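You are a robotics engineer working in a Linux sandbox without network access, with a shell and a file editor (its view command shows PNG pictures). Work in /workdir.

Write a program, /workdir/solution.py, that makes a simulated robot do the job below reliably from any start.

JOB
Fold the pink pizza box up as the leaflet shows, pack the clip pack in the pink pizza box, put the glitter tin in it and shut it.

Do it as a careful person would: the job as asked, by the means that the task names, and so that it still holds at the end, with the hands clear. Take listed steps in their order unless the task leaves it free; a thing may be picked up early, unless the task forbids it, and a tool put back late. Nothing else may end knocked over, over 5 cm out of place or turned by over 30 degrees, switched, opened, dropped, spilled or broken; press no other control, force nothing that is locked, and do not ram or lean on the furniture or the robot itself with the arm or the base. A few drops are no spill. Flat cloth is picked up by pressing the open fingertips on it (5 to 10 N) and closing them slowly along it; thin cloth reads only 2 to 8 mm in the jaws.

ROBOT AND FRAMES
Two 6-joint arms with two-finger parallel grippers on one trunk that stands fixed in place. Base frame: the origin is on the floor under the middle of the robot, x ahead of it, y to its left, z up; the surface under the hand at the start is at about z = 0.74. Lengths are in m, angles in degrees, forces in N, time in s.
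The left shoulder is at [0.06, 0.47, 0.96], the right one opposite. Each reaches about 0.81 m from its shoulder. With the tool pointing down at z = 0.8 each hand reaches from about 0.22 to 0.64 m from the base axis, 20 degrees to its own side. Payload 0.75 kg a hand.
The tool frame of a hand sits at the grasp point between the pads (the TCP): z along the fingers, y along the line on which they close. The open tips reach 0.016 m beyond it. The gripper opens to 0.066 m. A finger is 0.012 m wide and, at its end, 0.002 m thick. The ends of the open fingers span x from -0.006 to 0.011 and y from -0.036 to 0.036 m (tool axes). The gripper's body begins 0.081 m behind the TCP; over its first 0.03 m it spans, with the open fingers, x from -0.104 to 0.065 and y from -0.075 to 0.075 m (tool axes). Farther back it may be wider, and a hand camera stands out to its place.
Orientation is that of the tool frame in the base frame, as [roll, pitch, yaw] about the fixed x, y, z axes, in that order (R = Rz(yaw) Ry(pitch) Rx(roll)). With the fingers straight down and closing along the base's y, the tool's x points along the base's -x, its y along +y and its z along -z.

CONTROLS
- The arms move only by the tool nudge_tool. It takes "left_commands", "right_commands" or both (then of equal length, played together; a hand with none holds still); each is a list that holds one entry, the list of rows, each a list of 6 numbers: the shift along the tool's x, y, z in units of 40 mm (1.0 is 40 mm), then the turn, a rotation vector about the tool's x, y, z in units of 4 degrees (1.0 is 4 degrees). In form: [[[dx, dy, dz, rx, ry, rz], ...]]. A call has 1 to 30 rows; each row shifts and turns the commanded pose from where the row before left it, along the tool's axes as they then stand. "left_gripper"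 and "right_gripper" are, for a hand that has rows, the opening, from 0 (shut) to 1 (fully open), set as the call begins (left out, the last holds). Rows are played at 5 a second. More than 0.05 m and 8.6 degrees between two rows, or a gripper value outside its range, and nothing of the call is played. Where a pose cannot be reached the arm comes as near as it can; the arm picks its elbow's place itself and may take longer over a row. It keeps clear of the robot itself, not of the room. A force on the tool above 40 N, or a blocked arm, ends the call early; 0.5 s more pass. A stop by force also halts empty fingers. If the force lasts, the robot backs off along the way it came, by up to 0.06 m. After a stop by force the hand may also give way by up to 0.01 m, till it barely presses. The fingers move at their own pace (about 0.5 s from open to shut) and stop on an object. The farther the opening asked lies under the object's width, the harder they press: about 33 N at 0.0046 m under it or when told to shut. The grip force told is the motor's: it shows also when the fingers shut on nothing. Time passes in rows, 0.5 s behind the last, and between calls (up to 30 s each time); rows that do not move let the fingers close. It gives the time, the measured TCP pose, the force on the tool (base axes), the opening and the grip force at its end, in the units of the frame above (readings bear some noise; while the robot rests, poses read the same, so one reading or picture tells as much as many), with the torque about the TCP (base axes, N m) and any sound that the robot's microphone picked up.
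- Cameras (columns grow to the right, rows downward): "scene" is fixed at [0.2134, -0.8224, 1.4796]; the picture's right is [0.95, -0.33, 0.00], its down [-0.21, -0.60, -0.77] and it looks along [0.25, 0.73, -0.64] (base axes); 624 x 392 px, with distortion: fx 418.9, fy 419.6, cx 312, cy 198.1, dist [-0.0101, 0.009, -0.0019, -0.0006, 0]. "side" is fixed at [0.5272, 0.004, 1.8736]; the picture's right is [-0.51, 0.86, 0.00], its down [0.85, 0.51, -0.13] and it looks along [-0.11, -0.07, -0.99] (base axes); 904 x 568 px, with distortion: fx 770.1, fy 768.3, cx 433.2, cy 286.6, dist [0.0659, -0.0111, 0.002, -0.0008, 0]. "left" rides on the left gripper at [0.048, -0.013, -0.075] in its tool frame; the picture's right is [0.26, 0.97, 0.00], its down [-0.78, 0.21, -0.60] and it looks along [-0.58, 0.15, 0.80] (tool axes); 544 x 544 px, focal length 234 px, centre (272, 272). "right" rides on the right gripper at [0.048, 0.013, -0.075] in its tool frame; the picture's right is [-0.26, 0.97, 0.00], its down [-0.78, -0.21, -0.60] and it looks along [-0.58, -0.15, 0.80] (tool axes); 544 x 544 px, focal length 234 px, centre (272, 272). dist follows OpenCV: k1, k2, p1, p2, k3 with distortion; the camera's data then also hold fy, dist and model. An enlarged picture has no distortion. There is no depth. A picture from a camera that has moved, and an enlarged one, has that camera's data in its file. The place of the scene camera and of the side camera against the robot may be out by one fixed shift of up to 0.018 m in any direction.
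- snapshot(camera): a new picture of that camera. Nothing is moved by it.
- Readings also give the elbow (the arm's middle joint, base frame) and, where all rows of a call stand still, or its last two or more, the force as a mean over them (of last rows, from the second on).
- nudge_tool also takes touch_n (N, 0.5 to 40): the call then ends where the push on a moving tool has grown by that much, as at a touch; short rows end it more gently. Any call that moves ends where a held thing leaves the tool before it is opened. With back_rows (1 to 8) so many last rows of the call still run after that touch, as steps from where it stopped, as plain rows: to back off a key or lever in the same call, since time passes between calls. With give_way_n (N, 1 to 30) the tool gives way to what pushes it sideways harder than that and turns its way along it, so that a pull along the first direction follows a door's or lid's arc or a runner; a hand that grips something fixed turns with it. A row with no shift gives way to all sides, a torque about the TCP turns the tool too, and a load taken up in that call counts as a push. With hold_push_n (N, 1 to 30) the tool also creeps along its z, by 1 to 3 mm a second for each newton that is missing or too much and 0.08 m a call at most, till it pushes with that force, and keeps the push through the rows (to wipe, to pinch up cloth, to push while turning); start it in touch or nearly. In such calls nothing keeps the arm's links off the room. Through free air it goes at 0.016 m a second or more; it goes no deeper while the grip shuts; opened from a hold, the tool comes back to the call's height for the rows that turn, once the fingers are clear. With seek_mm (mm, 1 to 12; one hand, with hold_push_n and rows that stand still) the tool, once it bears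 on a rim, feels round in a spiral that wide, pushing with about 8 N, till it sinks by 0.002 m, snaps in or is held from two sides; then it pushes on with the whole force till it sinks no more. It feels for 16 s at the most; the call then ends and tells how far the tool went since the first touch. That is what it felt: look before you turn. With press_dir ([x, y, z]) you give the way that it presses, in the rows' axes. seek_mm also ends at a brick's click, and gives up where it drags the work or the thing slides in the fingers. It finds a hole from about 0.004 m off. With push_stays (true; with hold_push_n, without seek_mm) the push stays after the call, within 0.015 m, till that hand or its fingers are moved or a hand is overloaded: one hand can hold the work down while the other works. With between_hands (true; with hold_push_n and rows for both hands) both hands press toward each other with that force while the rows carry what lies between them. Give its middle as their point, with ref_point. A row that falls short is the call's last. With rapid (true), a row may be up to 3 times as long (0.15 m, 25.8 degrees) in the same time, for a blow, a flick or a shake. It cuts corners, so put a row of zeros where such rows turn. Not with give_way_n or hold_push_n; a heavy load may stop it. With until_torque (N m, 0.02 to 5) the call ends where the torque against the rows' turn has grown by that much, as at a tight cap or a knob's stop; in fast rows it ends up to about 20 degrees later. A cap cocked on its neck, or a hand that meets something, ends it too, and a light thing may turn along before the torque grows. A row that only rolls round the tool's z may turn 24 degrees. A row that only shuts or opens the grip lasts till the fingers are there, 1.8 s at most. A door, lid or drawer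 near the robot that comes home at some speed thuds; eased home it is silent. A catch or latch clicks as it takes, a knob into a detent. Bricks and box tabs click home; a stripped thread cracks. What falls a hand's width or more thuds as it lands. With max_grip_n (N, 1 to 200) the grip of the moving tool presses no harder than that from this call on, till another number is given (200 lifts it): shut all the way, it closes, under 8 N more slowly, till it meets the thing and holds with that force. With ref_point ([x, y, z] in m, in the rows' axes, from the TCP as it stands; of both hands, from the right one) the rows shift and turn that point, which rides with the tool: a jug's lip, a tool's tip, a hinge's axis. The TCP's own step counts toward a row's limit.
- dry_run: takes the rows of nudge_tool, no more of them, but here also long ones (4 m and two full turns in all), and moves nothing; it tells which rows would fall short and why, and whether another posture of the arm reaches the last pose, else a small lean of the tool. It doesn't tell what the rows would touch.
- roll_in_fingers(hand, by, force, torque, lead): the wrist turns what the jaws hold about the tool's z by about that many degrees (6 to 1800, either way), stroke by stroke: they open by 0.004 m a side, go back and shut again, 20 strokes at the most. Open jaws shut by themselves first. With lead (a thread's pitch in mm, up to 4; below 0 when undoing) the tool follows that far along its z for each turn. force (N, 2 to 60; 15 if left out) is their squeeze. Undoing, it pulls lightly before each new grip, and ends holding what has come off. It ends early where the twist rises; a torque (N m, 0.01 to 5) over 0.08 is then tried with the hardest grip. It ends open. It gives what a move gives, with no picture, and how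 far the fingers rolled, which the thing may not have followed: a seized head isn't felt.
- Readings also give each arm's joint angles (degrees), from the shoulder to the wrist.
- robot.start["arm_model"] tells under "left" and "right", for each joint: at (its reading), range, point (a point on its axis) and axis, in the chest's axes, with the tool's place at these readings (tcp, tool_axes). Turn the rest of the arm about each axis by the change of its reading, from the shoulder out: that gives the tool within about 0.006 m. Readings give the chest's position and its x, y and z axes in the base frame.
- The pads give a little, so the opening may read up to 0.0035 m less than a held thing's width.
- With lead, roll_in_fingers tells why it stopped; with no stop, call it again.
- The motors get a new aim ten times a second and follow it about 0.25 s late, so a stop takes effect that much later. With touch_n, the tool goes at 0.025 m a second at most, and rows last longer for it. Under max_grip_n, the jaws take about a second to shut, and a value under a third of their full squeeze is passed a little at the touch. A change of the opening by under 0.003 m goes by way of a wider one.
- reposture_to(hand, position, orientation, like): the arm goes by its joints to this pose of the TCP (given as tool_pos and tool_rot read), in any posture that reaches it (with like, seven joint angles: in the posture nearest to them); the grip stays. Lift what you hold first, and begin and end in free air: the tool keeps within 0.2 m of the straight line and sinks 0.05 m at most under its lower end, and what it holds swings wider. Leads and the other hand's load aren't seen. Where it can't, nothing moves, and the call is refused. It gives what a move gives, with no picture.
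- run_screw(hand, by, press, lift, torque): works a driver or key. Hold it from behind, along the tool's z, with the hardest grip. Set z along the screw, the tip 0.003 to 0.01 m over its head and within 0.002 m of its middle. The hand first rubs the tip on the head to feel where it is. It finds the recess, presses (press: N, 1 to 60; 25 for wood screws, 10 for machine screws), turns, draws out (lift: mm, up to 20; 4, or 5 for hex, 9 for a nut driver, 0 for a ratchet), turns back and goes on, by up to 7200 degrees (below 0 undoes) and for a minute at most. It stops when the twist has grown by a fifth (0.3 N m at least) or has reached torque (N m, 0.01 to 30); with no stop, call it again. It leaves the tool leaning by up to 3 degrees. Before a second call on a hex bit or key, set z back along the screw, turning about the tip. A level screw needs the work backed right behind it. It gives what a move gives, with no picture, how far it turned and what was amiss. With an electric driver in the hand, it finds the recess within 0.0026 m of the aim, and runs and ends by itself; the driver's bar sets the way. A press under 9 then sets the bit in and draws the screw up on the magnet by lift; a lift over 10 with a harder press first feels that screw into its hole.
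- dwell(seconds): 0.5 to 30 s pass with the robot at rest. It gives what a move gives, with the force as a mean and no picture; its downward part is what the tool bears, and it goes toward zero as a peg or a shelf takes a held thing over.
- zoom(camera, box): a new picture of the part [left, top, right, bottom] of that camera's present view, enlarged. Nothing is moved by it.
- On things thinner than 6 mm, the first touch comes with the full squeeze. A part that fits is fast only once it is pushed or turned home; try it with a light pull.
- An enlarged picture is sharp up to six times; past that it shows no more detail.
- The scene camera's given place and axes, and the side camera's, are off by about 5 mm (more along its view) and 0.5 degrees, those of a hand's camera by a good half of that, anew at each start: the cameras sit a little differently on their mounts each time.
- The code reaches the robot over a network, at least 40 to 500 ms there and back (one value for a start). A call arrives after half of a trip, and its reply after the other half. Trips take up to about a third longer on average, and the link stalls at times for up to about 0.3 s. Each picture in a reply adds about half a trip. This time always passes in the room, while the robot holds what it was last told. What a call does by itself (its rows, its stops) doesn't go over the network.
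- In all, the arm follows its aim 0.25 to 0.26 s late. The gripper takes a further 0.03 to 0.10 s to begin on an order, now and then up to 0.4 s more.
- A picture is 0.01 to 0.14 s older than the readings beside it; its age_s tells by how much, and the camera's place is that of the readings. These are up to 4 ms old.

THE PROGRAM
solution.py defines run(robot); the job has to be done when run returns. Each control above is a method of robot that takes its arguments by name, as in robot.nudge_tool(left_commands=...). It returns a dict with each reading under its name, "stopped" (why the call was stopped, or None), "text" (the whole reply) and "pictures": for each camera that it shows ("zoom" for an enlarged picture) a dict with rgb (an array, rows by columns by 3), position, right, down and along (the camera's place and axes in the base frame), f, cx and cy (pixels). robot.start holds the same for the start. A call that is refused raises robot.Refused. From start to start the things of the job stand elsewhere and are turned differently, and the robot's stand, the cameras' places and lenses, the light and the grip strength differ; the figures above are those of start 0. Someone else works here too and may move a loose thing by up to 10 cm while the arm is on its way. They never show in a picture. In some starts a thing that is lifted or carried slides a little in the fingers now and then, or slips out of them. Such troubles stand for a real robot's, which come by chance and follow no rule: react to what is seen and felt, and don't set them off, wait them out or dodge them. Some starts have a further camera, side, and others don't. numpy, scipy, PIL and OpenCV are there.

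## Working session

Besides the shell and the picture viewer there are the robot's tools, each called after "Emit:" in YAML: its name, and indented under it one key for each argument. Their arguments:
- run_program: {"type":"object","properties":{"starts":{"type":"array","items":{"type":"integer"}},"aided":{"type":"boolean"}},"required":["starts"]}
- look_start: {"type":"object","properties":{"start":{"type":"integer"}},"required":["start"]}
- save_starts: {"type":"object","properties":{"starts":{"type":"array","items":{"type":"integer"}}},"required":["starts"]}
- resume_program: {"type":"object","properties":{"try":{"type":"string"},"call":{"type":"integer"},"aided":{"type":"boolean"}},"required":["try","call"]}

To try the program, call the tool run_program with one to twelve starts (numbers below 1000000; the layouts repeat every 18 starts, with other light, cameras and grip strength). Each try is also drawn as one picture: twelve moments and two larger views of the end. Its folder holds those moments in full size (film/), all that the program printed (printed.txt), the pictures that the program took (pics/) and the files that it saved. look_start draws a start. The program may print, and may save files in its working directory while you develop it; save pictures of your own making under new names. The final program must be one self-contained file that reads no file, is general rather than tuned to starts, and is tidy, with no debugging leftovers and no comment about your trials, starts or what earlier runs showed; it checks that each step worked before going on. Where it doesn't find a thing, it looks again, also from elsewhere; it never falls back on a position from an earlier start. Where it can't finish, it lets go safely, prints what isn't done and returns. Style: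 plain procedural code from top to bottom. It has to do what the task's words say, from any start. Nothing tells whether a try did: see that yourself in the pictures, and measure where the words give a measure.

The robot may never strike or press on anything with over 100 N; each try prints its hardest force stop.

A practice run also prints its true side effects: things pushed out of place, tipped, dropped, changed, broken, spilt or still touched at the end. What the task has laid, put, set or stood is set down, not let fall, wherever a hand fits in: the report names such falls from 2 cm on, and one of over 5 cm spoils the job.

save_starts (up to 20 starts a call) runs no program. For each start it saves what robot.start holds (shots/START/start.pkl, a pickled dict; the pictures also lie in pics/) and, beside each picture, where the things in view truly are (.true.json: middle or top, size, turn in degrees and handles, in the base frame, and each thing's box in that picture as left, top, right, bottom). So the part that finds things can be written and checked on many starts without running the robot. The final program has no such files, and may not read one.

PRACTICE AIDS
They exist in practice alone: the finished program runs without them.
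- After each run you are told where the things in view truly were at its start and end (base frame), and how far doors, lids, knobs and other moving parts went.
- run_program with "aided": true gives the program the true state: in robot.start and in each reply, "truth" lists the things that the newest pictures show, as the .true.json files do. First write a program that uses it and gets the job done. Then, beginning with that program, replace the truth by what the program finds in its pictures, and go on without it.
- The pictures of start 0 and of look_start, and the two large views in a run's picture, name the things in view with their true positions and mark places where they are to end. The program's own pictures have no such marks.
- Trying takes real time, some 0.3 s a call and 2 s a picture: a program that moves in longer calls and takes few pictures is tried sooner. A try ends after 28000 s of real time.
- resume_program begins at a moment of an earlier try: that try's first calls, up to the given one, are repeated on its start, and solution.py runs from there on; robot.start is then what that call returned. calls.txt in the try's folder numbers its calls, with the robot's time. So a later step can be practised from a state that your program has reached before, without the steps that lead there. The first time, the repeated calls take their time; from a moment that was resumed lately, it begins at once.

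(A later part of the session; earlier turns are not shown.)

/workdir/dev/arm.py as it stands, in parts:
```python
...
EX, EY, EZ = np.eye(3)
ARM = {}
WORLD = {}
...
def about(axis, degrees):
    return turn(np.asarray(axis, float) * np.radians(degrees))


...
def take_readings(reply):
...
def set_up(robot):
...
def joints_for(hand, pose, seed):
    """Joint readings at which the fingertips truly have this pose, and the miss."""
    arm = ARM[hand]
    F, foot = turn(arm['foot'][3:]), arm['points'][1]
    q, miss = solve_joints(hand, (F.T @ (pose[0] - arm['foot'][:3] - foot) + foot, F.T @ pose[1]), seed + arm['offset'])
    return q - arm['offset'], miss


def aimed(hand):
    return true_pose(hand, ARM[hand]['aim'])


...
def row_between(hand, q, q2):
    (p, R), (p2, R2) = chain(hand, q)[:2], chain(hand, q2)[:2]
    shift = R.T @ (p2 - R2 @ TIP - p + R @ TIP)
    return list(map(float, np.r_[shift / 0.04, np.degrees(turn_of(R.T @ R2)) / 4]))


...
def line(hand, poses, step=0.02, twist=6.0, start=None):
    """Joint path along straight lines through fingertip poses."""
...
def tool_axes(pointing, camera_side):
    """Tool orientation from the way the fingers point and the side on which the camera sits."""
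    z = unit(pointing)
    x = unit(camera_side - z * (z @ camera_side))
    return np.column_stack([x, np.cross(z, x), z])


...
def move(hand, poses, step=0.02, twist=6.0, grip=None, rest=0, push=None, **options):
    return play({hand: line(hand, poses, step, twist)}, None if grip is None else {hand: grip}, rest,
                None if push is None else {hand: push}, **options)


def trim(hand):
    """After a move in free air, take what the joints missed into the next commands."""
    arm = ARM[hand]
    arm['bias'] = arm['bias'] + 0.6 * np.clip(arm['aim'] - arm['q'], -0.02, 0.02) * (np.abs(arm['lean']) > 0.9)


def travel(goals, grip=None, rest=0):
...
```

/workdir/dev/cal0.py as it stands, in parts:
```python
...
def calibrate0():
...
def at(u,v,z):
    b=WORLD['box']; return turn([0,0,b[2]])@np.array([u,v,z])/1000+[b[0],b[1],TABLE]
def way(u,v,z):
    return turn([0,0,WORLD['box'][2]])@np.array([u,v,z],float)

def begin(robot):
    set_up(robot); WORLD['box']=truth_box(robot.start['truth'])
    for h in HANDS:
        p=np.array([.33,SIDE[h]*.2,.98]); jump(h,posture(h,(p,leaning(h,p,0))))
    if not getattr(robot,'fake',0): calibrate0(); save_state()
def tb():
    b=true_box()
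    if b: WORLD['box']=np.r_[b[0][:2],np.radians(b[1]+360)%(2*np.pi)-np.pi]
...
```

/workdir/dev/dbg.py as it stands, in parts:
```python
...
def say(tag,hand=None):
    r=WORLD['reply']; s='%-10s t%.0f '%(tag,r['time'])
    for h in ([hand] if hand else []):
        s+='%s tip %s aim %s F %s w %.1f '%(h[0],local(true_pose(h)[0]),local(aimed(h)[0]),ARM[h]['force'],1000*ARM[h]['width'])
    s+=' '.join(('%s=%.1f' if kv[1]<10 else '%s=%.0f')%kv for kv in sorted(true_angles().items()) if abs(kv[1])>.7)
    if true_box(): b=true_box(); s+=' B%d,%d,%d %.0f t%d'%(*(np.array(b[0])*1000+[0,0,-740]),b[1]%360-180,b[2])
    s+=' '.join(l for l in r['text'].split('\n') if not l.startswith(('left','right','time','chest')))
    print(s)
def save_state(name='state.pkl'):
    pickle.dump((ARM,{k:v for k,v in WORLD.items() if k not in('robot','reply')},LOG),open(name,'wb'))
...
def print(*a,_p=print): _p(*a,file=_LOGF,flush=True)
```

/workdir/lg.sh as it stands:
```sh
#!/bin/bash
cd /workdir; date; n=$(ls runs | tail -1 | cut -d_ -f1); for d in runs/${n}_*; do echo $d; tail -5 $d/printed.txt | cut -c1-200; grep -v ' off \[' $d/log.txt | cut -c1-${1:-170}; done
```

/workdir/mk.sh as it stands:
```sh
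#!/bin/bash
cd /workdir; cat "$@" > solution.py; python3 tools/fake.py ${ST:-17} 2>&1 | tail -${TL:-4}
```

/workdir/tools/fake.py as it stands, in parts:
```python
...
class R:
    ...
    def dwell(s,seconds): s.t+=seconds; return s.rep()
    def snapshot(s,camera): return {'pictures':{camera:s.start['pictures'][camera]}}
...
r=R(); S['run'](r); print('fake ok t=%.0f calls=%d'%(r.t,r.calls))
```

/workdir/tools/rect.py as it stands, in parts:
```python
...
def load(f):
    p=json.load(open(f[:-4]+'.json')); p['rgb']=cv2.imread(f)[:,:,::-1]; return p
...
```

```bash
cd /workdir && ./lg.sh 220; ls runs/013*/pics | grep zoom.png
```

```text
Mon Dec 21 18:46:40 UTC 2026
runs/013_start17
grip       t23 r tip [126.1 -76.9   1.5] aim [126.5 -75.    2.4] F [-1.  -1.  28.9] w 54.0  B393,-77,1 0 t0
15 36 97 0 1:1.1/53.5/0.59 6:6.0/53.5/0.57 10:9.5/53.3/0.61 12:11.5/53.2/0.64 14:13.3/53.1/0.66 16:15.1/53.1/0.68 18:16.9/52.6/0.69 20:18.6/52.5/0.67 22:20.6/52.4/0.75
up         t34 far=3.6 B385,-79,1 -2 t0
grip       t46 r tip [125.  -75.5   1.6] aim [126.5 -75.    2.4] F [-2.  -1.2 21.6] w 53.3 far=3.6 B387,-79,1 -2 t0
9 26 97 1 3:6.7/53.4/0.40 15:18.3/52.6/0.49 30:34.0/51.6/0.50
up         t53 far=11 B378,-80,1 -2 t0
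grip       t66 r tip [125.5 -76.2   1.6] aim [126.5 -75.    2.4] F [-2.1 -1.5 23.1] w 52.7 far=11 B381,-80,1 -2 t0
9 26 97 1 3:14.3/52.4/0.47 15:26.3/52.0/0.45 40:50.7/46.6/0.26
up         t74 far=21 B372,-81,1 -3 t0
grip       t87 r tip [123.6 -74.6   1.6] aim [126.5 -75.    2.4] F [-2.2 -0.9 24.7] w 47.3 far=21 B375,-81,1 -3 t0
9 26 97 1 3:24.9/47.1/0.37 15:37.3/46.0/0.41 50:72.1/40.6/0.45
CUT stopped in row 2 (right hand): the force on the tool passed its limit at 49 N (the readings are from after the stop); the commanded pose is now the measured one []
up         t95 far=34 B373,-82,1 -4 t0stops so far: 1, the hardest at 49 N
016_zoom.png
020_zoom.png
025_zoom.png
028_zoom.png
```

```bash
cd /workdir
cat > dev/e5.py <<'E'
def pinch(h,s,V,top,G=13,N=30,u0=97):
    R0=tool_axes(way(0,0,-1),way(0,-1,0))
    def P(u,z,roll,w):
        R=about(way(0,1,0),-s*roll)@R0
        return (at(s*u,V,z)+R[:,1]*np.sign(R[:,1]@way(s,0,0))*w/2,R)
    def geo(u,th):
        d=np.array([101.5+49.2*np.cos(np.radians(th))-u,49.2*np.sin(np.radians(th))-3]); return np.degrees(np.arctan2(d[1],d[0])),np.hypot(*d)/1000
    z=4; r0=geo(u0,0)[0]; w0=.066-(u0-90)/1000
    travel({h:P(u0,70,r0,w0)},grip={h:w0})
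    move(h,[P(u0,15,r0,w0)]); trim(h)
    move(h,[P(u0,z,r0,w0)],step=.004)
    move(h,[P(u0,z,r0,w0)],push=[0,0,-N*.5])
    move(h,[P(u0,z,r0,w0)],grip=0,max_grip_n=G,rest=3); say('grip',h)
    w=ARM[h]['width']; u=u0+w0*500-w*500
    ps=[P(u,z,geo(u,a)[0],w+geo(u,a)[1]-geo(u,0)[1]) for a in [2]+list(range(5,top+1,5))]
    move(h,ps[:1],push=[0,0,-N]); move(h,ps[1:]); say('rolled',h)
    p,R=aimed(h)
    move(h,[(p,R)],push=[0,0,0]); say('unload',h)
    move(h,[(p+EZ*.006,R),(p+EZ*.02-R[:,2]*.03,R)],grip=.066,max_grip_n=200,step=.006); say('up',h)
def run(robot):
    begin(robot); WORLD['cams']=robot.start['pictures']
    L,h='left','right'
    pinch(h,1,-70,45)
    robot.snapshot(camera='side'); take_readings(robot.dwell(seconds=.5)); tb()
    RL=tool_axes(way(0.3,-.7,-1),way(0,1,0))
    travel({L:(at(0,60,50),RL)},grip={L:0}); move(L,[(at(0,60,6),RL)],step=.008); move(L,[(at(0,60,5),RL)],push=[0,0,-18]); say('hold',L)
    R=tool_axes(way(-.3,.5,-1),way(-1,0,0))
    def A(th,r=38): t=np.radians(th); return (at(101.5+r*np.cos(t)+8*np.sin(t),-60,max(7,1.5+r*np.sin(t)-5*np.cos(t))),R)
    move(h,[(at(130,-60,100),aimed(h)[1])]); travel({h:(at(165,-60,70),R)},grip={h:0}); move(h,[(at(160,-60,8),R)])
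    lo=10
    for top,hold in ((90,0),(90,15),(120,0),(150,0),(150,15),(175,0)):
        move(h,[A(a) for a in range(lo,top+1,10)]+[A(top)]); say('at%d'%top,h)
        if hold: take_readings(robot.dwell(seconds=hold)); say('held',h)
        if top in(90,175): robot.snapshot(camera='scene'); robot.snapshot(camera='side')
        move(h,[A(a) for a in range(top,lo-1,-10)]); say('back')
    take_readings(robot.dwell(seconds=20)); say('20s')
    move(L,[(at(0,100,100),RL)],push=[0,0,0]); move(h,[(at(165,-60,120),R)])
    for nm,Rt in (('y||x',tool_axes(-EZ,-EY)),('cam-x',tool_axes(-EZ,-EX)),('cam+x',tool_axes(-EZ,EX))):
      for y in (-.25,-.1):
        p=np.array([.36,y,.86]); travel({h:(p,Rt)},grip={h:.066}); path=line(h,[(np.array([.36,y,.747]),Rt)],step=.2)+line(h,[(np.array([.16,y,.747]),Rt)],step=.01,start=joints_for(h,(np.array([.36,y,.747]),Rt),ARM[h]['aim'])[0])
        qs=[ARM[h]['aim']]+path; rows=[row_between(h,a,b) for a,b in zip(qs,qs[1:])]
        if not getattr(robot,'fake',0): print(nm,y,robot.dry_run(right_commands=[rows])['text'][:260].replace('\n',' '))
E
./mk.sh dev/arm.py dev/model0.py dev/dbg.py dev/cal0.py dev/e5.py
```

```text
                                             ~~~~~~^^^^^^^^^^^^^^^^^^^^^^^^^^^^^^^^^^^
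  File "solution.py", line 265, in travel
    raise GiveUp('the %s hand cannot reach %s' % (hand, np.round(pose[0], 3)))
GiveUp: the right hand cannot reach [ 0.6 -0.1  0.8]
```

```bash
cd /workdir && sed -i 's/way(-.3,.5,-1)/way(-.15,.7,-1)/' dev/e5.py && ./mk.sh dev/arm.py dev/model0.py dev/dbg.py dev/cal0.py dev/e5.py
```

```text
fake ok t=149 calls=42
```

Emit:
run_program:
  starts: [17]
  aided: true

```text
start 17: the program ran to its end; ended at 157 s after 49 calls; force stops 0; side effects: none; picture: runs/014_start17/film.png
truly, at the start (base frame, m): pink pizza box middle [0.391, -0.077, 0.741], turned 179.0 degrees; clip pack middle [0.44, 0.299, 0.754], turned -63.0 degrees; pink pizza box inside top [0.391, -0.079, 0.743], turned 179.0 degrees; glitter tin middle [0.325, 0.251, 0.754], turned -77.0 degrees; pink pizza box right side middle [0.265, -0.076, 0.741], turned to 0.0 degrees (shut 90.0, open 0.0); pink pizza box front wall middle [0.392, 0.054, 0.741], turned to -0.0 degrees (shut 90.0, open 0.0); pink pizza box right front ear middle [0.266, 0.056, 0.741], turned to -0.0 degrees (shut 90.0, open 0.0); pink pizza box back wall middle [0.39, -0.208, 0.741], turned to -0.0 degrees (shut 90.0, open 0.0); pink pizza box wall top middle [0.392, 0.082, 0.741], turned to -0.0 degrees (shut 90.0, open 0.0); pink pizza box right back ear middle [0.264, -0.207, 0.741], turned to 0.0 degrees (shut 90.0, open 0.0); pink pizza box left side middle [0.517, -0.078, 0.741], turned to 0.0 degrees (shut 90.0, open 0.0); pink pizza box inner wall middle [0.392, 0.109, 0.741], turned to 0.0 degrees (shut 90.0, open 0.0); goods tray middle [0.39, 0.278, 0.745], turned -67.0 degrees; pink pizza box left front ear middle [0.518, 0.054, 0.741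], turned to -0.0 degrees (shut 90.0, open 0.0); pink pizza box left back ear middle [0.516, -0.209, 0.741], turned to 0.0 degrees (shut 90.0, open 0.0); pink pizza box lid middle [0.389, -0.334, 0.741], turned to 0.0 degrees (shut 90.0, open 0.0)
truly, at the end (base frame, m): pink pizza box middle [0.377, -0.072, 0.741], turned 176.0 degrees; clip pack middle [0.44, 0.299, 0.754], turned -63.0 degrees; pink pizza box inside top [0.377, -0.074, 0.743], turned 176.0 degrees; glitter tin middle [0.325, 0.251, 0.754], turned -77.0 degrees; pink pizza box front wall middle [0.387, 0.059, 0.742], turned to 0.1 degrees (shut 90.0, open 0.0); pink pizza box wall top middle [0.39, 0.087, 0.742], turned to -0.0 degrees (shut 90.0, open 0.0); pink pizza box inner wall middle [0.392, 0.114, 0.742], turned to -0.0 degrees (shut 90.0, open 0.0); pink pizza box left front ear middle [0.513, 0.05, 0.743], turned to -0.0 degrees (shut 90.0, open 0.0); pink pizza box back wall middle [0.367, -0.203, 0.741], turned to -0.0 degrees (shut 90.0, open 0.0); pink pizza box right side middle [0.252, -0.062, 0.742], turned to 0.1 degrees (shut 90.0, open 0.0); pink pizza box right front ear middle [0.262, 0.07, 0.742], turned to 0.1 degrees (shut 90.0, open 0.0); pink pizza box left side middle [0.503, -0.082, 0.743], turned to 3.7 degrees (shut 90.0, open 0.0); pink pizza box right back ear middle [0.242, -0.193, 0.742], turned to 0.1 degrees (shut 90.0, open 0.0); pink pizza box left back ear middle [0.493, -0.212, 0.743], turned to 0.1 degrees (shut 90.0, open 0.0); pink pizza box lid middle [0.358, -0.328, 0.741], turned to 0.0 degrees (shut 90.0, open 0.0); goods tray middle [0.39, 0.278, 0.745], turned -67.0 degrees
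truly, parts that move: pink pizza box right side turns from 90 (shut) to 0 (open) degrees: 0 at the start, 0 to 0.1 on the way, 0.1 at the end; pink pizza box front wall turns from 90 (shut) to 0 (open) degrees: -0 at the start, -0 to 0.2 on the way, 0.1 at the end; pink pizza box right front ear turns from 90 (shut) to 0 (open) degrees: -0 at the start, -0 to 0.1 on the way, 0.1 at the end; pink pizza box back wall turns from 90 (shut) to 0 (open) degrees: -0 at the start, -0 to 0.1 on the way, -0 at the end; pink pizza box wall top turns from 90 (shut) to 0 (open) degrees: -0 at the start, -0 to -0 on the way, -0 at the end; pink pizza box right back ear turns from 90 (shut) to 0 (open) degrees: 0 at the start, 0 to 0.1 on the way, 0.1 at the end; pink pizza box left side turns from 90 (shut) to 0 (open) degrees: 0 at the start, 0 to 4.9 on the way, 3.7 at the end; pink pizza box inner wall turns from 90 (shut) to 0 (open) degrees: 0 at the start, 0 to 0 on the way, -0 at the end
```

```bash
cd /workdir && ./lg.sh 300
```

```text
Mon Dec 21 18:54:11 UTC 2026
runs/014_start17
grip       t16 r tip [126.4 -71.2   1.4] aim [126.5 -70.    2.4] F [ 0.4 -0.  25.2] w 52.5  B393,-78,1 0 t0
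rolled     t19 r tip [105.  -76.4   6.1] aim [119.  -70.   20.5] F [ 0.6 -0.1 13.6] w 4.7 far=4.0 B395,-79,1 -2 t0
unload     t20 r tip [115.1 -73.1  14.9] aim [119.  -70.   20.5] F [ 0.  -0.5 -1.5] w 0.1 far=4.1 B397,-80,1 -2 t0
up         t23 r tip [ 97.7 -70.1  60.1] aim [ 99.2 -70.   63. ] F [ 1.2  1.8 -1.8] w 65.7 far=4.1 B389,-79,1 -1 t0
hold       t31 l tip [-0.  59.2  7.4] aim [ 0. 60.  5.] F [-0.9  1.  23.5] w 0.0 far=4.1 B390,-81,1 -1 t0
at90       t41 r tip [109.  -60.2  36.9] aim [109.5 -60.   39.5] F [ 4.4  0.8 -1.3] w 0.0 far=4.9 B384,-83,1 -4 t0
back       t44 far=3.2 B384,-83,1 -4 t0
at90       t46 r tip [107.9 -60.3  36.1] aim [109.5 -60.   39.5] F [ 2.9  1.8 -1.6] w 0.0 far=3.5 B384,-83,1 -4 t0
held       t62 r tip [107.8 -59.8  39.2] aim [109.5 -60.   39.5] F [ 3.1  1.2 -1.6] w 0.0 far=3.6 B384,-83,1 -4 t0
back       t65 far=2.6 B384,-83,1 -4 t0
at120      t68 r tip [ 88.9 -60.7  34.1] aim [ 89.4 -60.   36.9] F [ 3.4  1.1 -1.7] w 0.0 far=3.5 B384,-83,1 -4 t0
back       t71 far=2.7 B384,-83,1 -4 t0
at150      t75 r tip [ 71.9 -60.   22.4] aim [ 72.6 -60.   24.8] F [ 3.4  1.6 -3.3] w 0.0 far=3.6 B384,-83,1 -4 t0
back       t79 far=2.6 B384,-83,1 -4 t0
at150      t83 r tip [ 71.5 -60.2  22.1] aim [ 72.6 -60.   24.8] F [ 3.6  1.6 -2.6] w 0.0 far=3.6 B384,-83,1 -4 t0
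held       t98 r tip [ 71.6 -59.7  24.7] aim [ 72.6 -60.   24.8] F [ 2.6  1.1 -1.6] w 0.0 far=3.6 B384,-83,1 -4 t0
back       t102 far=2.3 B384,-83,1 -4 t0
at175      t106 r tip [ 64.2 -60.6   8.1] aim [ 64.3 -60.    9.8] F [1.3 0.3 1.6] w 0.0 far=3.6 B384,-83,1 -4 t0
back       t111 far=2.0 B384,-83,1 -4 t0
20s        t132 far=1.3 B384,-83,1 -4 t0
```

```bash
cd /workdir && python3 - <<'E'
s=open('dev/e5.py').read()
s=s.replace("grip=0,max_grip_n=G,rest=3)","grip=.040,max_grip_n=G,rest=3)").replace("    pinch(h,1,-70,45)\n","    pinch(h,1,-70,20,G=16,N=34)\n    robot.snapshot(camera='side'); take_readings(robot.dwell(seconds=.5)); tb(); pinch(h,1,-70,45)\n")
s=s.replace("    for nm,Rt in","    for nm,Rt in").replace("if not getattr(robot,'fake',0): print(nm,y,robot.dry_run(right_commands=[rows])['text'][:260].replace('\\n',' '))","if not getattr(robot,'fake',0): print(nm,y,robot.dry_run(right_commands=[rows])['text'][:260].replace('\\n',' '))")
open('dev/e5.py','w').write(s)
E
./mk.sh dev/arm.py dev/model0.py dev/dbg.py dev/cal0.py dev/e5.py; cat runs/014*/printed.txt | tail -5; tail -8 runs/014*/calls.txt; grep -a "cam\|y||" runs/014*/log.txt | cut -c1-300
```

```text
fake ok t=162 calls=52
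42 135.2 s nudge_tool
43 139.5 s nudge_tool
44 141.6 s nudge_tool
45 145.5 s nudge_tool
46 147.7 s nudge_tool
47 154.4 s nudge_tool
48 155.2 s nudge_tool
49 157.4 s nudge_tool
```

```bash
cd /workdir && sed -i "s/getattr(robot,'fake',0)/type(robot).__name__=='R'/" dev/cal0.py dev/e5.py && ./mk.sh dev/arm.py dev/model0.py dev/dbg.py dev/cal0.py dev/e5.py
```

```text
fake ok t=162 calls=52
```

Emit:
run_program:
  starts: [17]
  aided: true

```text
start 17: the program ran to its end; ended at 218 s after 86 calls; force stops 0; side effects: none; picture: runs/015_start17/film.png
truly, at the start (base frame, m): pink pizza box middle [0.391, -0.077, 0.741], turned 179.0 degrees; clip pack middle [0.44, 0.299, 0.754], turned -63.0 degrees; pink pizza box inside top [0.391, -0.079, 0.743], turned 179.0 degrees; glitter tin middle [0.325, 0.251, 0.754], turned -77.0 degrees; pink pizza box right side middle [0.265, -0.076, 0.741], turned to 0.0 degrees (shut 90.0, open 0.0); pink pizza box front wall middle [0.392, 0.054, 0.741], turned to -0.0 degrees (shut 90.0, open 0.0); pink pizza box right front ear middle [0.266, 0.056, 0.741], turned to -0.0 degrees (shut 90.0, open 0.0); pink pizza box back wall middle [0.39, -0.208, 0.741], turned to -0.0 degrees (shut 90.0, open 0.0); pink pizza box wall top middle [0.392, 0.082, 0.741], turned to -0.0 degrees (shut 90.0, open 0.0); pink pizza box right back ear middle [0.264, -0.207, 0.741], turned to 0.0 degrees (shut 90.0, open 0.0); pink pizza box left side middle [0.517, -0.078, 0.741], turned to 0.0 degrees (shut 90.0, open 0.0); pink pizza box inner wall middle [0.392, 0.109, 0.741], turned to 0.0 degrees (shut 90.0, open 0.0); goods tray middle [0.39, 0.278, 0.745], turned -67.0 degrees; pink pizza box left front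 ear middle [0.518, 0.054, 0.741], turned to -0.0 degrees (shut 90.0, open 0.0); pink pizza box left back ear middle [0.516, -0.209, 0.741], turned to 0.0 degrees (shut 90.0, open 0.0); pink pizza box lid middle [0.389, -0.334, 0.741], turned to 0.0 degrees (shut 90.0, open 0.0)
truly, at the end (base frame, m): pink pizza box middle [0.373, -0.068, 0.742], turned 177.0 degrees; clip pack middle [0.44, 0.299, 0.754], turned -63.0 degrees; pink pizza box inside top [0.373, -0.069, 0.743], turned 177.0 degrees; glitter tin middle [0.325, 0.251, 0.754], turned -77.0 degrees; pink pizza box front wall middle [0.38, 0.064, 0.742], turned to 0.2 degrees (shut 90.0, open 0.0); pink pizza box wall top middle [0.382, 0.091, 0.742], turned to -0.0 degrees (shut 90.0, open 0.0); pink pizza box inner wall middle [0.383, 0.119, 0.742], turned to -0.0 degrees (shut 90.0, open 0.0); pink pizza box left front ear middle [0.505, 0.058, 0.748], turned to 0.0 degrees (shut 90.0, open 0.0); pink pizza box back wall middle [0.365, -0.199, 0.742], turned to -0.0 degrees (shut 90.0, open 0.0); pink pizza box right front ear middle [0.254, 0.072, 0.742], turned to 0.0 degrees (shut 90.0, open 0.0); pink pizza box right side middle [0.247, -0.06, 0.742], turned to 0.2 degrees (shut 90.0, open 0.0); pink pizza box left side middle [0.498, -0.075, 0.748], turned to 14.8 degrees (shut 90.0, open 0.0); pink pizza box right back ear middle [0.239, -0.191, 0.742], turned to 0.1 degrees (shut 90.0, open 0.0); pink pizza box left back ear middle [0.49, -0.205, 0.748], turned to 0.2 degrees (shut 90.0, open 0.0); pink pizza box lid middle [0.358, -0.324, 0.741], turned to 0.0 degrees (shut 90.0, open 0.0); goods tray middle [0.39, 0.278, 0.745], turned -67.0 degrees
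truly, parts that move: pink pizza box right side turns from 90 (shut) to 0 (open) degrees: 0 at the start, 0 to 0.2 on the way, 0.2 at the end; pink pizza box front wall turns from 90 (shut) to 0 (open) degrees: -0 at the start, -0 to 0.3 on the way, 0.2 at the end; pink pizza box right front ear turns from 90 (shut) to 0 (open) degrees: -0 at the start, -0 to -0 on the way, 0 at the end; pink pizza box back wall turns from 90 (shut) to 0 (open) degrees: -0 at the start, -0 to 0.3 on the way, -0 at the end; pink pizza box wall top turns from 90 (shut) to 0 (open) degrees: -0 at the start, -0 to -0 on the way, -0 at the end; pink pizza box right back ear turns from 90 (shut) to 0 (open) degrees: 0 at the start, 0 to 0.1 on the way, 0.1 at the end; pink pizza box left side turns from 90 (shut) to 0 (open) degrees: 0 at the start, 0 to 46.1 on the way, 14.8 at the end; pink pizza box inner wall turns from 90 (shut) to 0 (open) degrees: 0 at the start, 0 to 0 on the way, -0 at the end
```

```bash
cd /workdir && ./lg.sh 300
```

```text
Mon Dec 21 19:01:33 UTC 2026
runs/015_start17
grip       t51 r tip [128.4 -70.7   2.1] aim [126.5 -70.    2.4] F [-1.4 -1.6 26.8] w 50.6  B394,-78,1 0 t0
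rolled     t53 r tip [120.3 -74.9  10.3] aim [125.  -70.   11.1] F [ 9.6  4.8 20.6] w 49.9 far=18 B389,-79,1 -2 t0
unload     t55 r tip [122.6 -72.   11.9] aim [125.  -70.   11.1] F [ 0.  -0.7 -1.2] w 39.4 far=3.2 B389,-79,1 -2 t0
up         t58 r tip [116.  -70.2  58.2] aim [116.4 -70.   59.8] F [ 4.5  3.4 -1.6] w 65.6 far=3.2 B386,-78,1 -2 t0
grip       t70 r tip [128.3 -71.5   2.3] aim [126.5 -70.    2.4] F [-2.8 -2.8 23.9] w 49.9 far=3.2 B388,-79,1 -2 t0
rolled     t74 r tip [116.7 -74.4  19.5] aim [119.2 -70.   20.1] F [-3.4 -4.1 33.9] w 45.7 far=46 B384,-79,1 -3 t0
CUT stopped in row 2 (right hand): the held thing left the tool; the commanded pose is now the measured one []
unload     t75 r tip [117.4 -71.4  23.7] aim [117.4 -71.4  23.7] F [-1.4  0.   0.2] w 40.5 far=19 B383,-78,1 -3 t0stopped in row 2 (right hand): the held thing left the tool; the commanded pose is now the measured one
up         t77 r tip [101.9 -67.1  70.5] aim [ 98.9 -70.   62.2] F [ 2.1  2.2 -1.4] w 65.9 far=19 B382,-78,1 -3 t0
hold       t90 l tip [-1.7 58.2  7. ] aim [ 0. 60.  5.] F [-2.5  4.1 23. ] w 0.1 far=19 B382,-79,1 -3 t0
at90       t100 r tip [112.7 -57.6  47.1] aim [109.5 -60.   39.5] F [ 3.7  2.1 -2.6] w 0.0 far=19 B381,-80,1 -4 t0
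back       t103 far=15 B381,-80,1 -4 t0
at90       t106 r tip [113.9 -57.5  47.4] aim [109.5 -60.   39.5] F [ 3.3  1.8 -2.7] w 0.0 far=15 B381,-80,1 -4 t0
held       t122 r tip [113.6 -57.2  50.3] aim [109.5 -60.   39.5] F [ 2.9  1.1 -1.6] w 0.0 far=15 B381,-80,1 -4 t0
back       t125 far=14 B381,-80,1 -4 t0
at120      t128 r tip [ 93.1 -57.7  44.7] aim [ 89.4 -60.   36.9] F [ 4.1  0.5 -1.1] w 0.0 far=15 B381,-80,1 -4 t0
back       t131 far=14 B381,-80,1 -4 t0
at150      t135 r tip [ 76.  -57.3  31.9] aim [ 72.6 -60.   24.8] F [ 3.7  1.5 -1.3] w 0.0 far=15 B381,-80,1 -4 t0
back       t138 far=15 B381,-80,1 -4 t0
at150      t142 r tip [ 77.3 -57.4  33.7] aim [ 72.6 -60.   24.8] F [ 3.3  0.8 -1.8] w 0.0 far=15 B381,-80,1 -4 t0
held       t158 r tip [ 76.6 -57.1  35.2] aim [ 72.6 -60.   24.8] F [ 2.   0.9 -1.2] w 0.0 far=15 B381,-80,1 -4 t0
back       t162 far=15 B381,-80,1 -4 t0
at175      t166 r tip [ 68.4 -56.5  18.4] aim [ 64.3 -60.    9.8] F [ 0.7 -0.2  1.5] w 0.0 far=15 B381,-80,1 -4 t0
back       t171 far=15 B381,-80,1 -4 t0
20s        t191 far=14 B381,-80,1 -4 t0
y||x -0.25 right hand would fall short: row 15, 16, 17, 18, 19, 20, 21 (row 15: the arm would meet the robot's body; short by 0.012 m and 0.0 degrees; no clear posture reaches the last pose from here)
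y||x -0.1 right hand would fall short: row 15, 16, 17, 18, 19, 20, 21 (row 15: the arm would meet the robot's body; short by 0.012 m and 0.0 degrees; no clear posture reaches the last pose from here)
cam-x -0.25 right hand would fall short: row 18, 19, 20, 21 (row 18: the arm would meet the robot's body; short by 0.007 m and 0.0 degrees; no clear posture reaches the last pose from here)
cam-x -0.1 right hand would fall short: row 18, 19, 20, 21 (row 18: the arm would meet the robot's body; short by 0.009 m and 0.0 degrees; no clear posture reaches the last pose from here)
cam+x -0.25 right hand would fall short: row 18, 19, 20, 21 (row 18: the arm would meet the robot's body; short by 0.011 m and 0.0 degrees; no clear posture reaches the last pose from here)
cam+x -0.1 right hand would fall short: row 18, 19, 20, 21 (row 18: the arm would meet the robot's body; short by 0.012 m and 0.0 degrees; no clear posture reaches the last pose from here)
```

```bash
cd /workdir
cat >> dev/dbg.py <<'E'
import base64
class Counted:
    def __init__(s,r,n): s.r=r; s.n=n; s.start=r.start; s.Refused=r.Refused; s.is_fake=type(r).__name__=='R'
    def __getattr__(s,k):
        def f(**kw): s.n+=1; return getattr(s.r,k)(**kw)
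        return f
def checkpoint(name):
    pickle.dump((name,WORLD['robot'].n,ARM,{k:v for k,v in WORLD.items() if k not in('robot','reply')}),open('cp_%s.pkl'%name,'wb')); print('CP',name,'call',WORLD['robot'].n)
def stages(robot,fs):
    names=[f.__name__ for f in fs]
    if RESUME:
        name,n,a,w=pickle.loads(base64.b64decode(RESUME)); ARM.update(a); WORLD.update(w); fs=fs[names.index(name)+1:]
        WORLD['robot']=Counted(robot,n); WORLD['reply']=robot.start
    else: WORLD['robot']=Counted(robot,0)
    for f in fs: f(); checkpoint(f.__name__)
E
cat > mk.sh <<'E'
#!/bin/bash
cd /workdir; cat "$@" > solution.py
if [ -n "$RES" ]; then echo "RESUME='$(base64 -w0 $RES)'" >> solution.py; python3 -c "import pickle;print('resume at call',pickle.load(open('$RES','rb'))[1])"; else echo "RESUME=None" >> solution.py; fi
[ -z "$NOFAKE" ] && python3 tools/fake.py ${ST:-17} 2>&1 | tail -${TL:-4}
E
python3 - <<'E'
s=open('dev/cal0.py').read()
s=s.replace("def begin(robot):\n    set_up(robot);","def begin():\n    robot=WORLD['robot']; set_up(robot);").replace("if not type(robot).__name__=='R': calibrate0(); save_state()","if not robot.is_fake: calibrate0()")
s+='''def look():
    WORLD['robot'].snapshot(camera='side'); take_readings(WORLD['robot'].dwell(seconds=.5)); tb()
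'''
open('dev/cal0.py','w').write(s)
s=open('dev/e5.py').read()
s=s[:s.index("def run(robot)")]
s=s.replace("move(h,[(p,R)],push=[0,0,0]); say('unload',h)","move(h,[(p,R)],push=[0,0,0],grip=ARM[h]['width']+.005,rest=1); say('unload',h)")
s+='''def lift():
    pinch('right',1,-70,20,G=16,N=34); look(); pinch('right',1,-70,45); look()
def law():
    L,h='left','right'; robot=WORLD['robot']
    RL=tool_axes(way(0.3,-.7,-1),way(0,1,0))
    travel({L:(at(0,60,50),RL)},grip={L:0}); move(L,[(at(0,60,6),RL)],step=.008); move(L,[(at(0,60,5),RL)],push=[0,0,-18]); say('hold',L)
    R=tool_axes(way(-.15,.7,-1),way(-1,0,0))
    def A(th,r=36): t=np.radians(th); return (at(101.5+r*np.cos(t)+8*np.sin(t)+max(0,25-th),-60,max(5,1.5+r*np.sin(t)-5*np.cos(t))),R)
    move(h,[(at(130,-60,100),aimed(h)[1])]); travel({h:(at(165,-60,70),R)},grip={h:0}); move(h,[(at(160,-60,6),R)]); say('down',h)
    lo=10
    for top,hold in ((90,0),(90,10),(120,0),(150,0),(175,0)):
        move(h,[A(a) for a in range(lo,top+1,10)]+[A(top)]); say('at%d'%top,h)
        if hold: take_readings(robot.dwell(seconds=hold)); say('held',h)
        if top in(175,): robot.snapshot(camera='scene'); robot.snapshot(camera='side')
        lo=30
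        move(h,[A(a) for a in range(top,lo-1,-15)]+[A(lo)]); say('back')
    take_readings(robot.dwell(seconds=10)); say('10s')
def run(robot): stages(robot,[begin,lift,law])
'''
open('dev/e5.py','w').write(s)
E
./mk.sh dev/arm.py dev/model0.py dev/dbg.py dev/cal0.py dev/e5.py
```

```text
fake ok t=93 calls=40
```

Emit:
run_program:
  starts: [17]
  aided: true

```text
start 17: the program ran to its end; ended at 145 s after 64 calls; force stops 0; side effects: gift box is still touched; picture: runs/016_start17/film.png
truly, at the start (base frame, m): pink pizza box middle [0.391, -0.077, 0.741], turned 179.0 degrees; clip pack middle [0.44, 0.299, 0.754], turned -63.0 degrees; pink pizza box inside top [0.391, -0.079, 0.743], turned 179.0 degrees; glitter tin middle [0.325, 0.251, 0.754], turned -77.0 degrees; pink pizza box right side middle [0.265, -0.076, 0.741], turned to 0.0 degrees (shut 90.0, open 0.0); pink pizza box front wall middle [0.392, 0.054, 0.741], turned to -0.0 degrees (shut 90.0, open 0.0); pink pizza box right front ear middle [0.266, 0.056, 0.741], turned to -0.0 degrees (shut 90.0, open 0.0); pink pizza box back wall middle [0.39, -0.208, 0.741], turned to -0.0 degrees (shut 90.0, open 0.0); pink pizza box wall top middle [0.392, 0.082, 0.741], turned to -0.0 degrees (shut 90.0, open 0.0); pink pizza box right back ear middle [0.264, -0.207, 0.741], turned to 0.0 degrees (shut 90.0, open 0.0); pink pizza box left side middle [0.517, -0.078, 0.741], turned to 0.0 degrees (shut 90.0, open 0.0); pink pizza box inner wall middle [0.392, 0.109, 0.741], turned to 0.0 degrees (shut 90.0, open 0.0); goods tray middle [0.39, 0.278, 0.745], turned -67.0 degrees; pink pizza box left front ear middle [0.518, 0.054, 0.741], turned to -0.0 degrees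 (shut 90.0, open 0.0); pink pizza box left back ear middle [0.516, -0.209, 0.741], turned to 0.0 degrees (shut 90.0, open 0.0); pink pizza box lid middle [0.389, -0.334, 0.741], turned to 0.0 degrees (shut 90.0, open 0.0)
truly, at the end (base frame, m): pink pizza box middle [0.374, -0.085, 0.741], turned 174.0 degrees; clip pack middle [0.44, 0.299, 0.754], turned -63.0 degrees; pink pizza box inside top [0.374, -0.087, 0.743], turned 174.0 degrees; glitter tin middle [0.325, 0.251, 0.754], turned -77.0 degrees; pink pizza box front wall middle [0.387, 0.045, 0.742], turned to 0.2 degrees (shut 90.0, open 0.0); pink pizza box left side middle [0.484, -0.096, 0.765], turned to 69.6 degrees (shut 90.0, open 0.0); pink pizza box left back ear middle [0.471, -0.226, 0.764], turned to -0.4 degrees (shut 90.0, open 0.0); pink pizza box wall top middle [0.39, 0.073, 0.742], turned to -0.0 degrees (shut 90.0, open 0.0); pink pizza box inner wall middle [0.393, 0.1, 0.742], turned to -0.0 degrees (shut 90.0, open 0.0); pink pizza box left front ear middle [0.497, 0.036, 0.764], turned to -0.4 degrees (shut 90.0, open 0.0); pink pizza box right front ear middle [0.262, 0.059, 0.742], turned to 0.1 degrees (shut 90.0, open 0.0); pink pizza box right side middle [0.249, -0.073, 0.742], turned to 0.2 degrees (shut 90.0, open 0.0); pink pizza box back wall middle [0.362, -0.216, 0.741], turned to 0.0 degrees (shut 90.0, open 0.0); pink pizza box left lid wing middle [0.465, -0.356, 0.742], turned to 0.1 degrees (shut 90.0, open 0.0); box leaflet middle [0.711, -0.04, 0.873], turned -79.0 degrees; pink pizza box right back ear middle [0.236, -0.203, 0.742], turned to 0.2 degrees (shut 90.0, open 0.0)
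truly, parts that move: pink pizza box right side turns from 90 (shut) to 0 (open) degrees: 0 at the start, 0 to 0.2 on the way, 0.2 at the end; pink pizza box front wall turns from 90 (shut) to 0 (open) degrees: -0 at the start, -0 to 0.4 on the way, 0.2 at the end; pink pizza box right front ear turns from 90 (shut) to 0 (open) degrees: -0 at the start, -0 to 0.1 on the way, 0.1 at the end; pink pizza box back wall turns from 90 (shut) to 0 (open) degrees: -0 at the start, -0 to 0.3 on the way, 0 at the end; pink pizza box wall top turns from 90 (shut) to 0 (open) degrees: -0 at the start, -0 to -0 on the way, -0 at the end; pink pizza box right back ear turns from 90 (shut) to 0 (open) degrees: 0 at the start, 0 to 0.2 on the way, 0.2 at the end; pink pizza box left side turns from 90 (shut) to 0 (open) degrees: 0 at the start, 0 to 134.2 on the way, 69.6 at the end; pink pizza box inner wall turns from 90 (shut) to 0 (open) degrees: 0 at the start, 0 to 0 on the way, -0 at the end
```

```bash
cd /workdir && ./lg.sh 200
```

```text
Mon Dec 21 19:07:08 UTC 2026
runs/016_start17
CP begin call 21
grip       t50 r tip [128.  -69.5   2.2] aim [126.5 -70.    2.4] F [ 2.9  1.2 28.8] w 51.8  B394,-78,1 0 t0
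rolled     t53 r tip [119.  -74.6  10.1] aim [124.9 -70.   11.1] F [ 9.8  5.5 20.8] w 50.9 far=18 B388,-79,1 -2 t0
unload     t54 r tip [122.9 -70.2  14.6] aim [124.9 -70.   11.1] F [-1.4 -0.1  0.1] w 56.0 far=2.7 B386,-80,1 -1 t0
up         t57 r tip [116.  -69.9  57.6] aim [116.5 -70.   59.9] F [ 3.5  3.  -1.9] w 66.1 far=2.7 B386,-80,1 -1 t0
grip       t69 r tip [128.  -69.3   2.4] aim [126.5 -70.    2.4] F [ 0.4 -0.3 23.6] w 52.2 far=2.6 B389,-80,1 -1 t0
rolled     t73 r tip [113.8 -74.8  19.2] aim [119.  -70.   20.5] F [ 1.4 -1.7 27.4] w 45.2 far=44 B381,-81,1 -3 t0
unload     t74 r tip [115.8 -71.1  25. ] aim [119.  -70.   20.5] F [-0.9 -1.4  0.7] w 50.4 far=17 B381,-82,1 -3 t0
up         t76 r tip [ 95.9 -69.3  60.5] aim [ 99.1 -70.   63. ] F [ 1.8  2.8 -2.3] w 66.0 far=17 B380,-82,1 -3 t0
CP lift call 43
hold       t89 l tip [-0.  58.4  7. ] aim [ 0. 60.  5.] F [ 1.6 -2.  22.5] w 0.1 far=17 B381,-83,1 -3 t0
down       t96 r tip [160.2 -60.3   5.4] aim [160. -60.   6.] F [0.4 0.8 0.8] w 0.0 far=17 B381,-83,1 -3 t0
at90       t99 r tip [119.  -68.8  36. ] aim [109.5 -60.   37.5] F [ 8.2  0.9 -3.1] w 0.0 far=71 B375,-85,1 -5 t0
back       t101 far=33 B375,-85,1 -5 t0
at90       t103 r tip [116.7 -64.5  37.4] aim [109.5 -60.   37.5] F [ 7.9  2.4 -2.7] w 0.0 far=74 B375,-85,1 -5 t0
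held       t114 r tip [115.7 -64.8  38.1] aim [109.5 -60.   37.5] F [ 6.3  1.4 -4. ] w 0.0 far=74 B375,-85,1 -6 t0
back       t116 far=30 B375,-85,1 -6 t0
at120      t118 r tip [102.4 -63.3  43.3] aim [ 90.4 -60.   35.2] F [6.8 1.8 2.7] w 0.0 far=90 B375,-85,1 -6 t0
back       t121 far=35 B375,-85,1 -6 t0
at150      t124 r tip [ 92.  -69.2  29.6] aim [ 74.3 -60.   23.8] F [ 8.2  0.9 -0.7] w 0.0 far=110 B375,-85,1 -6 t0
back       t127 far=56 B375,-85,1 -6 t0
at175      t131 r tip [ 87.2 -69.1  17.5] aim [ 66.3 -60.    9.6] F [ 7.  -0.2  7.4] w 0.0 far=134 B374,-85,1 -6 t0
back       t134 far=70 B374,-85,1 -6 t0
10s        t145 far=70 B374,-85,1 -6 t0
CP law call 64
```

```bash
cd /workdir
cat tools/maps.py; ls view
```

```text
import sys; sys.path.insert(0,'tools')
from rect import *; from mont import mont
import pickle
S=0.33
xs=1.0-np.arange(int(1000*S))/1000/S; ys=0.6-np.arange(int(1300*S))/1000/S
P=np.zeros((len(xs),len(ys),3)); P[...,0]=xs[:,None]; P[...,1]=ys[None]; P[...,2]=0.74
ims=[]
for s in range(18):
    d=pickle.load(open(f'shots/{s}/start.pkl','rb'))
    out=np.zeros(P.shape,np.uint8)
    for cam in ['scene','side']:
        p=d['pictures'][cam]; m=project(p,P).astype(np.float32)
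        im=cv2.remap(p['rgb'][:,:,::-1].copy(),m[...,0],m[...,1],cv2.INTER_LINEAR)
        ok=(im.max(2)>95)|(out.max(2)<im.max(2)); out[ok]=im[ok]
    px=lambda x,y:(int((0.6-y)*1000*S),int((1-x)*1000*S))
    for y in (.47,-.47): cv2.circle(out,px(.06,y),int(570*S),(0,255,255),1); cv2.circle(out,px(.06,y),3,(0,255,255),-1)
    cv2.line(out,px(.17,.6),px(.17,-.6),(255,255,0),1)
    cv2.putText(out,str(s),(10,30),0,1,(0,255,255),2); ims.append(out)
cv2.imwrite('view/a.png',mont(ims,5,390))
log=pickle.load(open(f'runs/005_start17/log.pkl','rb'))
print([l for l in log[3]['r']['text'].split('\n') if l.startswith('left')]); print(log[3]['r']['stopped'])
a.png
b.png
blank_raw.png
calib.pkl
sceneA.png
sceneB.png
sideA.png
sideB.png
```

```bash
cd /workdir && head -n -2 tools/maps.py > /tmp/maps.py && python3 /tmp/maps.py && python3 - <<'E'
import json,numpy as np
for s in range(18):
    th={}
    for c in('side','scene'):
        for t in json.load(open(f'shots/{s}/pics/000_{c}.true.json'))['things']: th[t['name']]=t
    b=th['pink pizza box'];t=th['goods tray'];l=th.get('box leaflet',{'centre':[0,0],'yaw':0})
    print(s,'box %.2f %.2f %4.0f'%(*b['centre'][:2],b['yaw']%360-180),'tray %.2f %.2f %4.0f'%(*t['centre'][:2],t['yaw']),'leaf %.2f %.2f %4.0f'%(*l['centre'][:2],l['yaw']),[k for k in th if 'pizza' not in k and k not in('goods tray','box leaflet','clip pack','glitter tin')])
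E
```

```text
0 box 0.44 -0.09   24 tray 0.43 0.31  -75 leaf 0.00 0.00    0 []
1 box 0.29 -0.10  -12 tray 0.41 0.27  132 leaf 0.68 -0.10 -100 []
2 box 0.37 -0.10   -3 tray 0.35 0.28 -150 leaf 0.00 0.00    0 []Traceback (most recent call last):
  File "<stdin>", line 6, in <module>
KeyError: 'goods tray'
```

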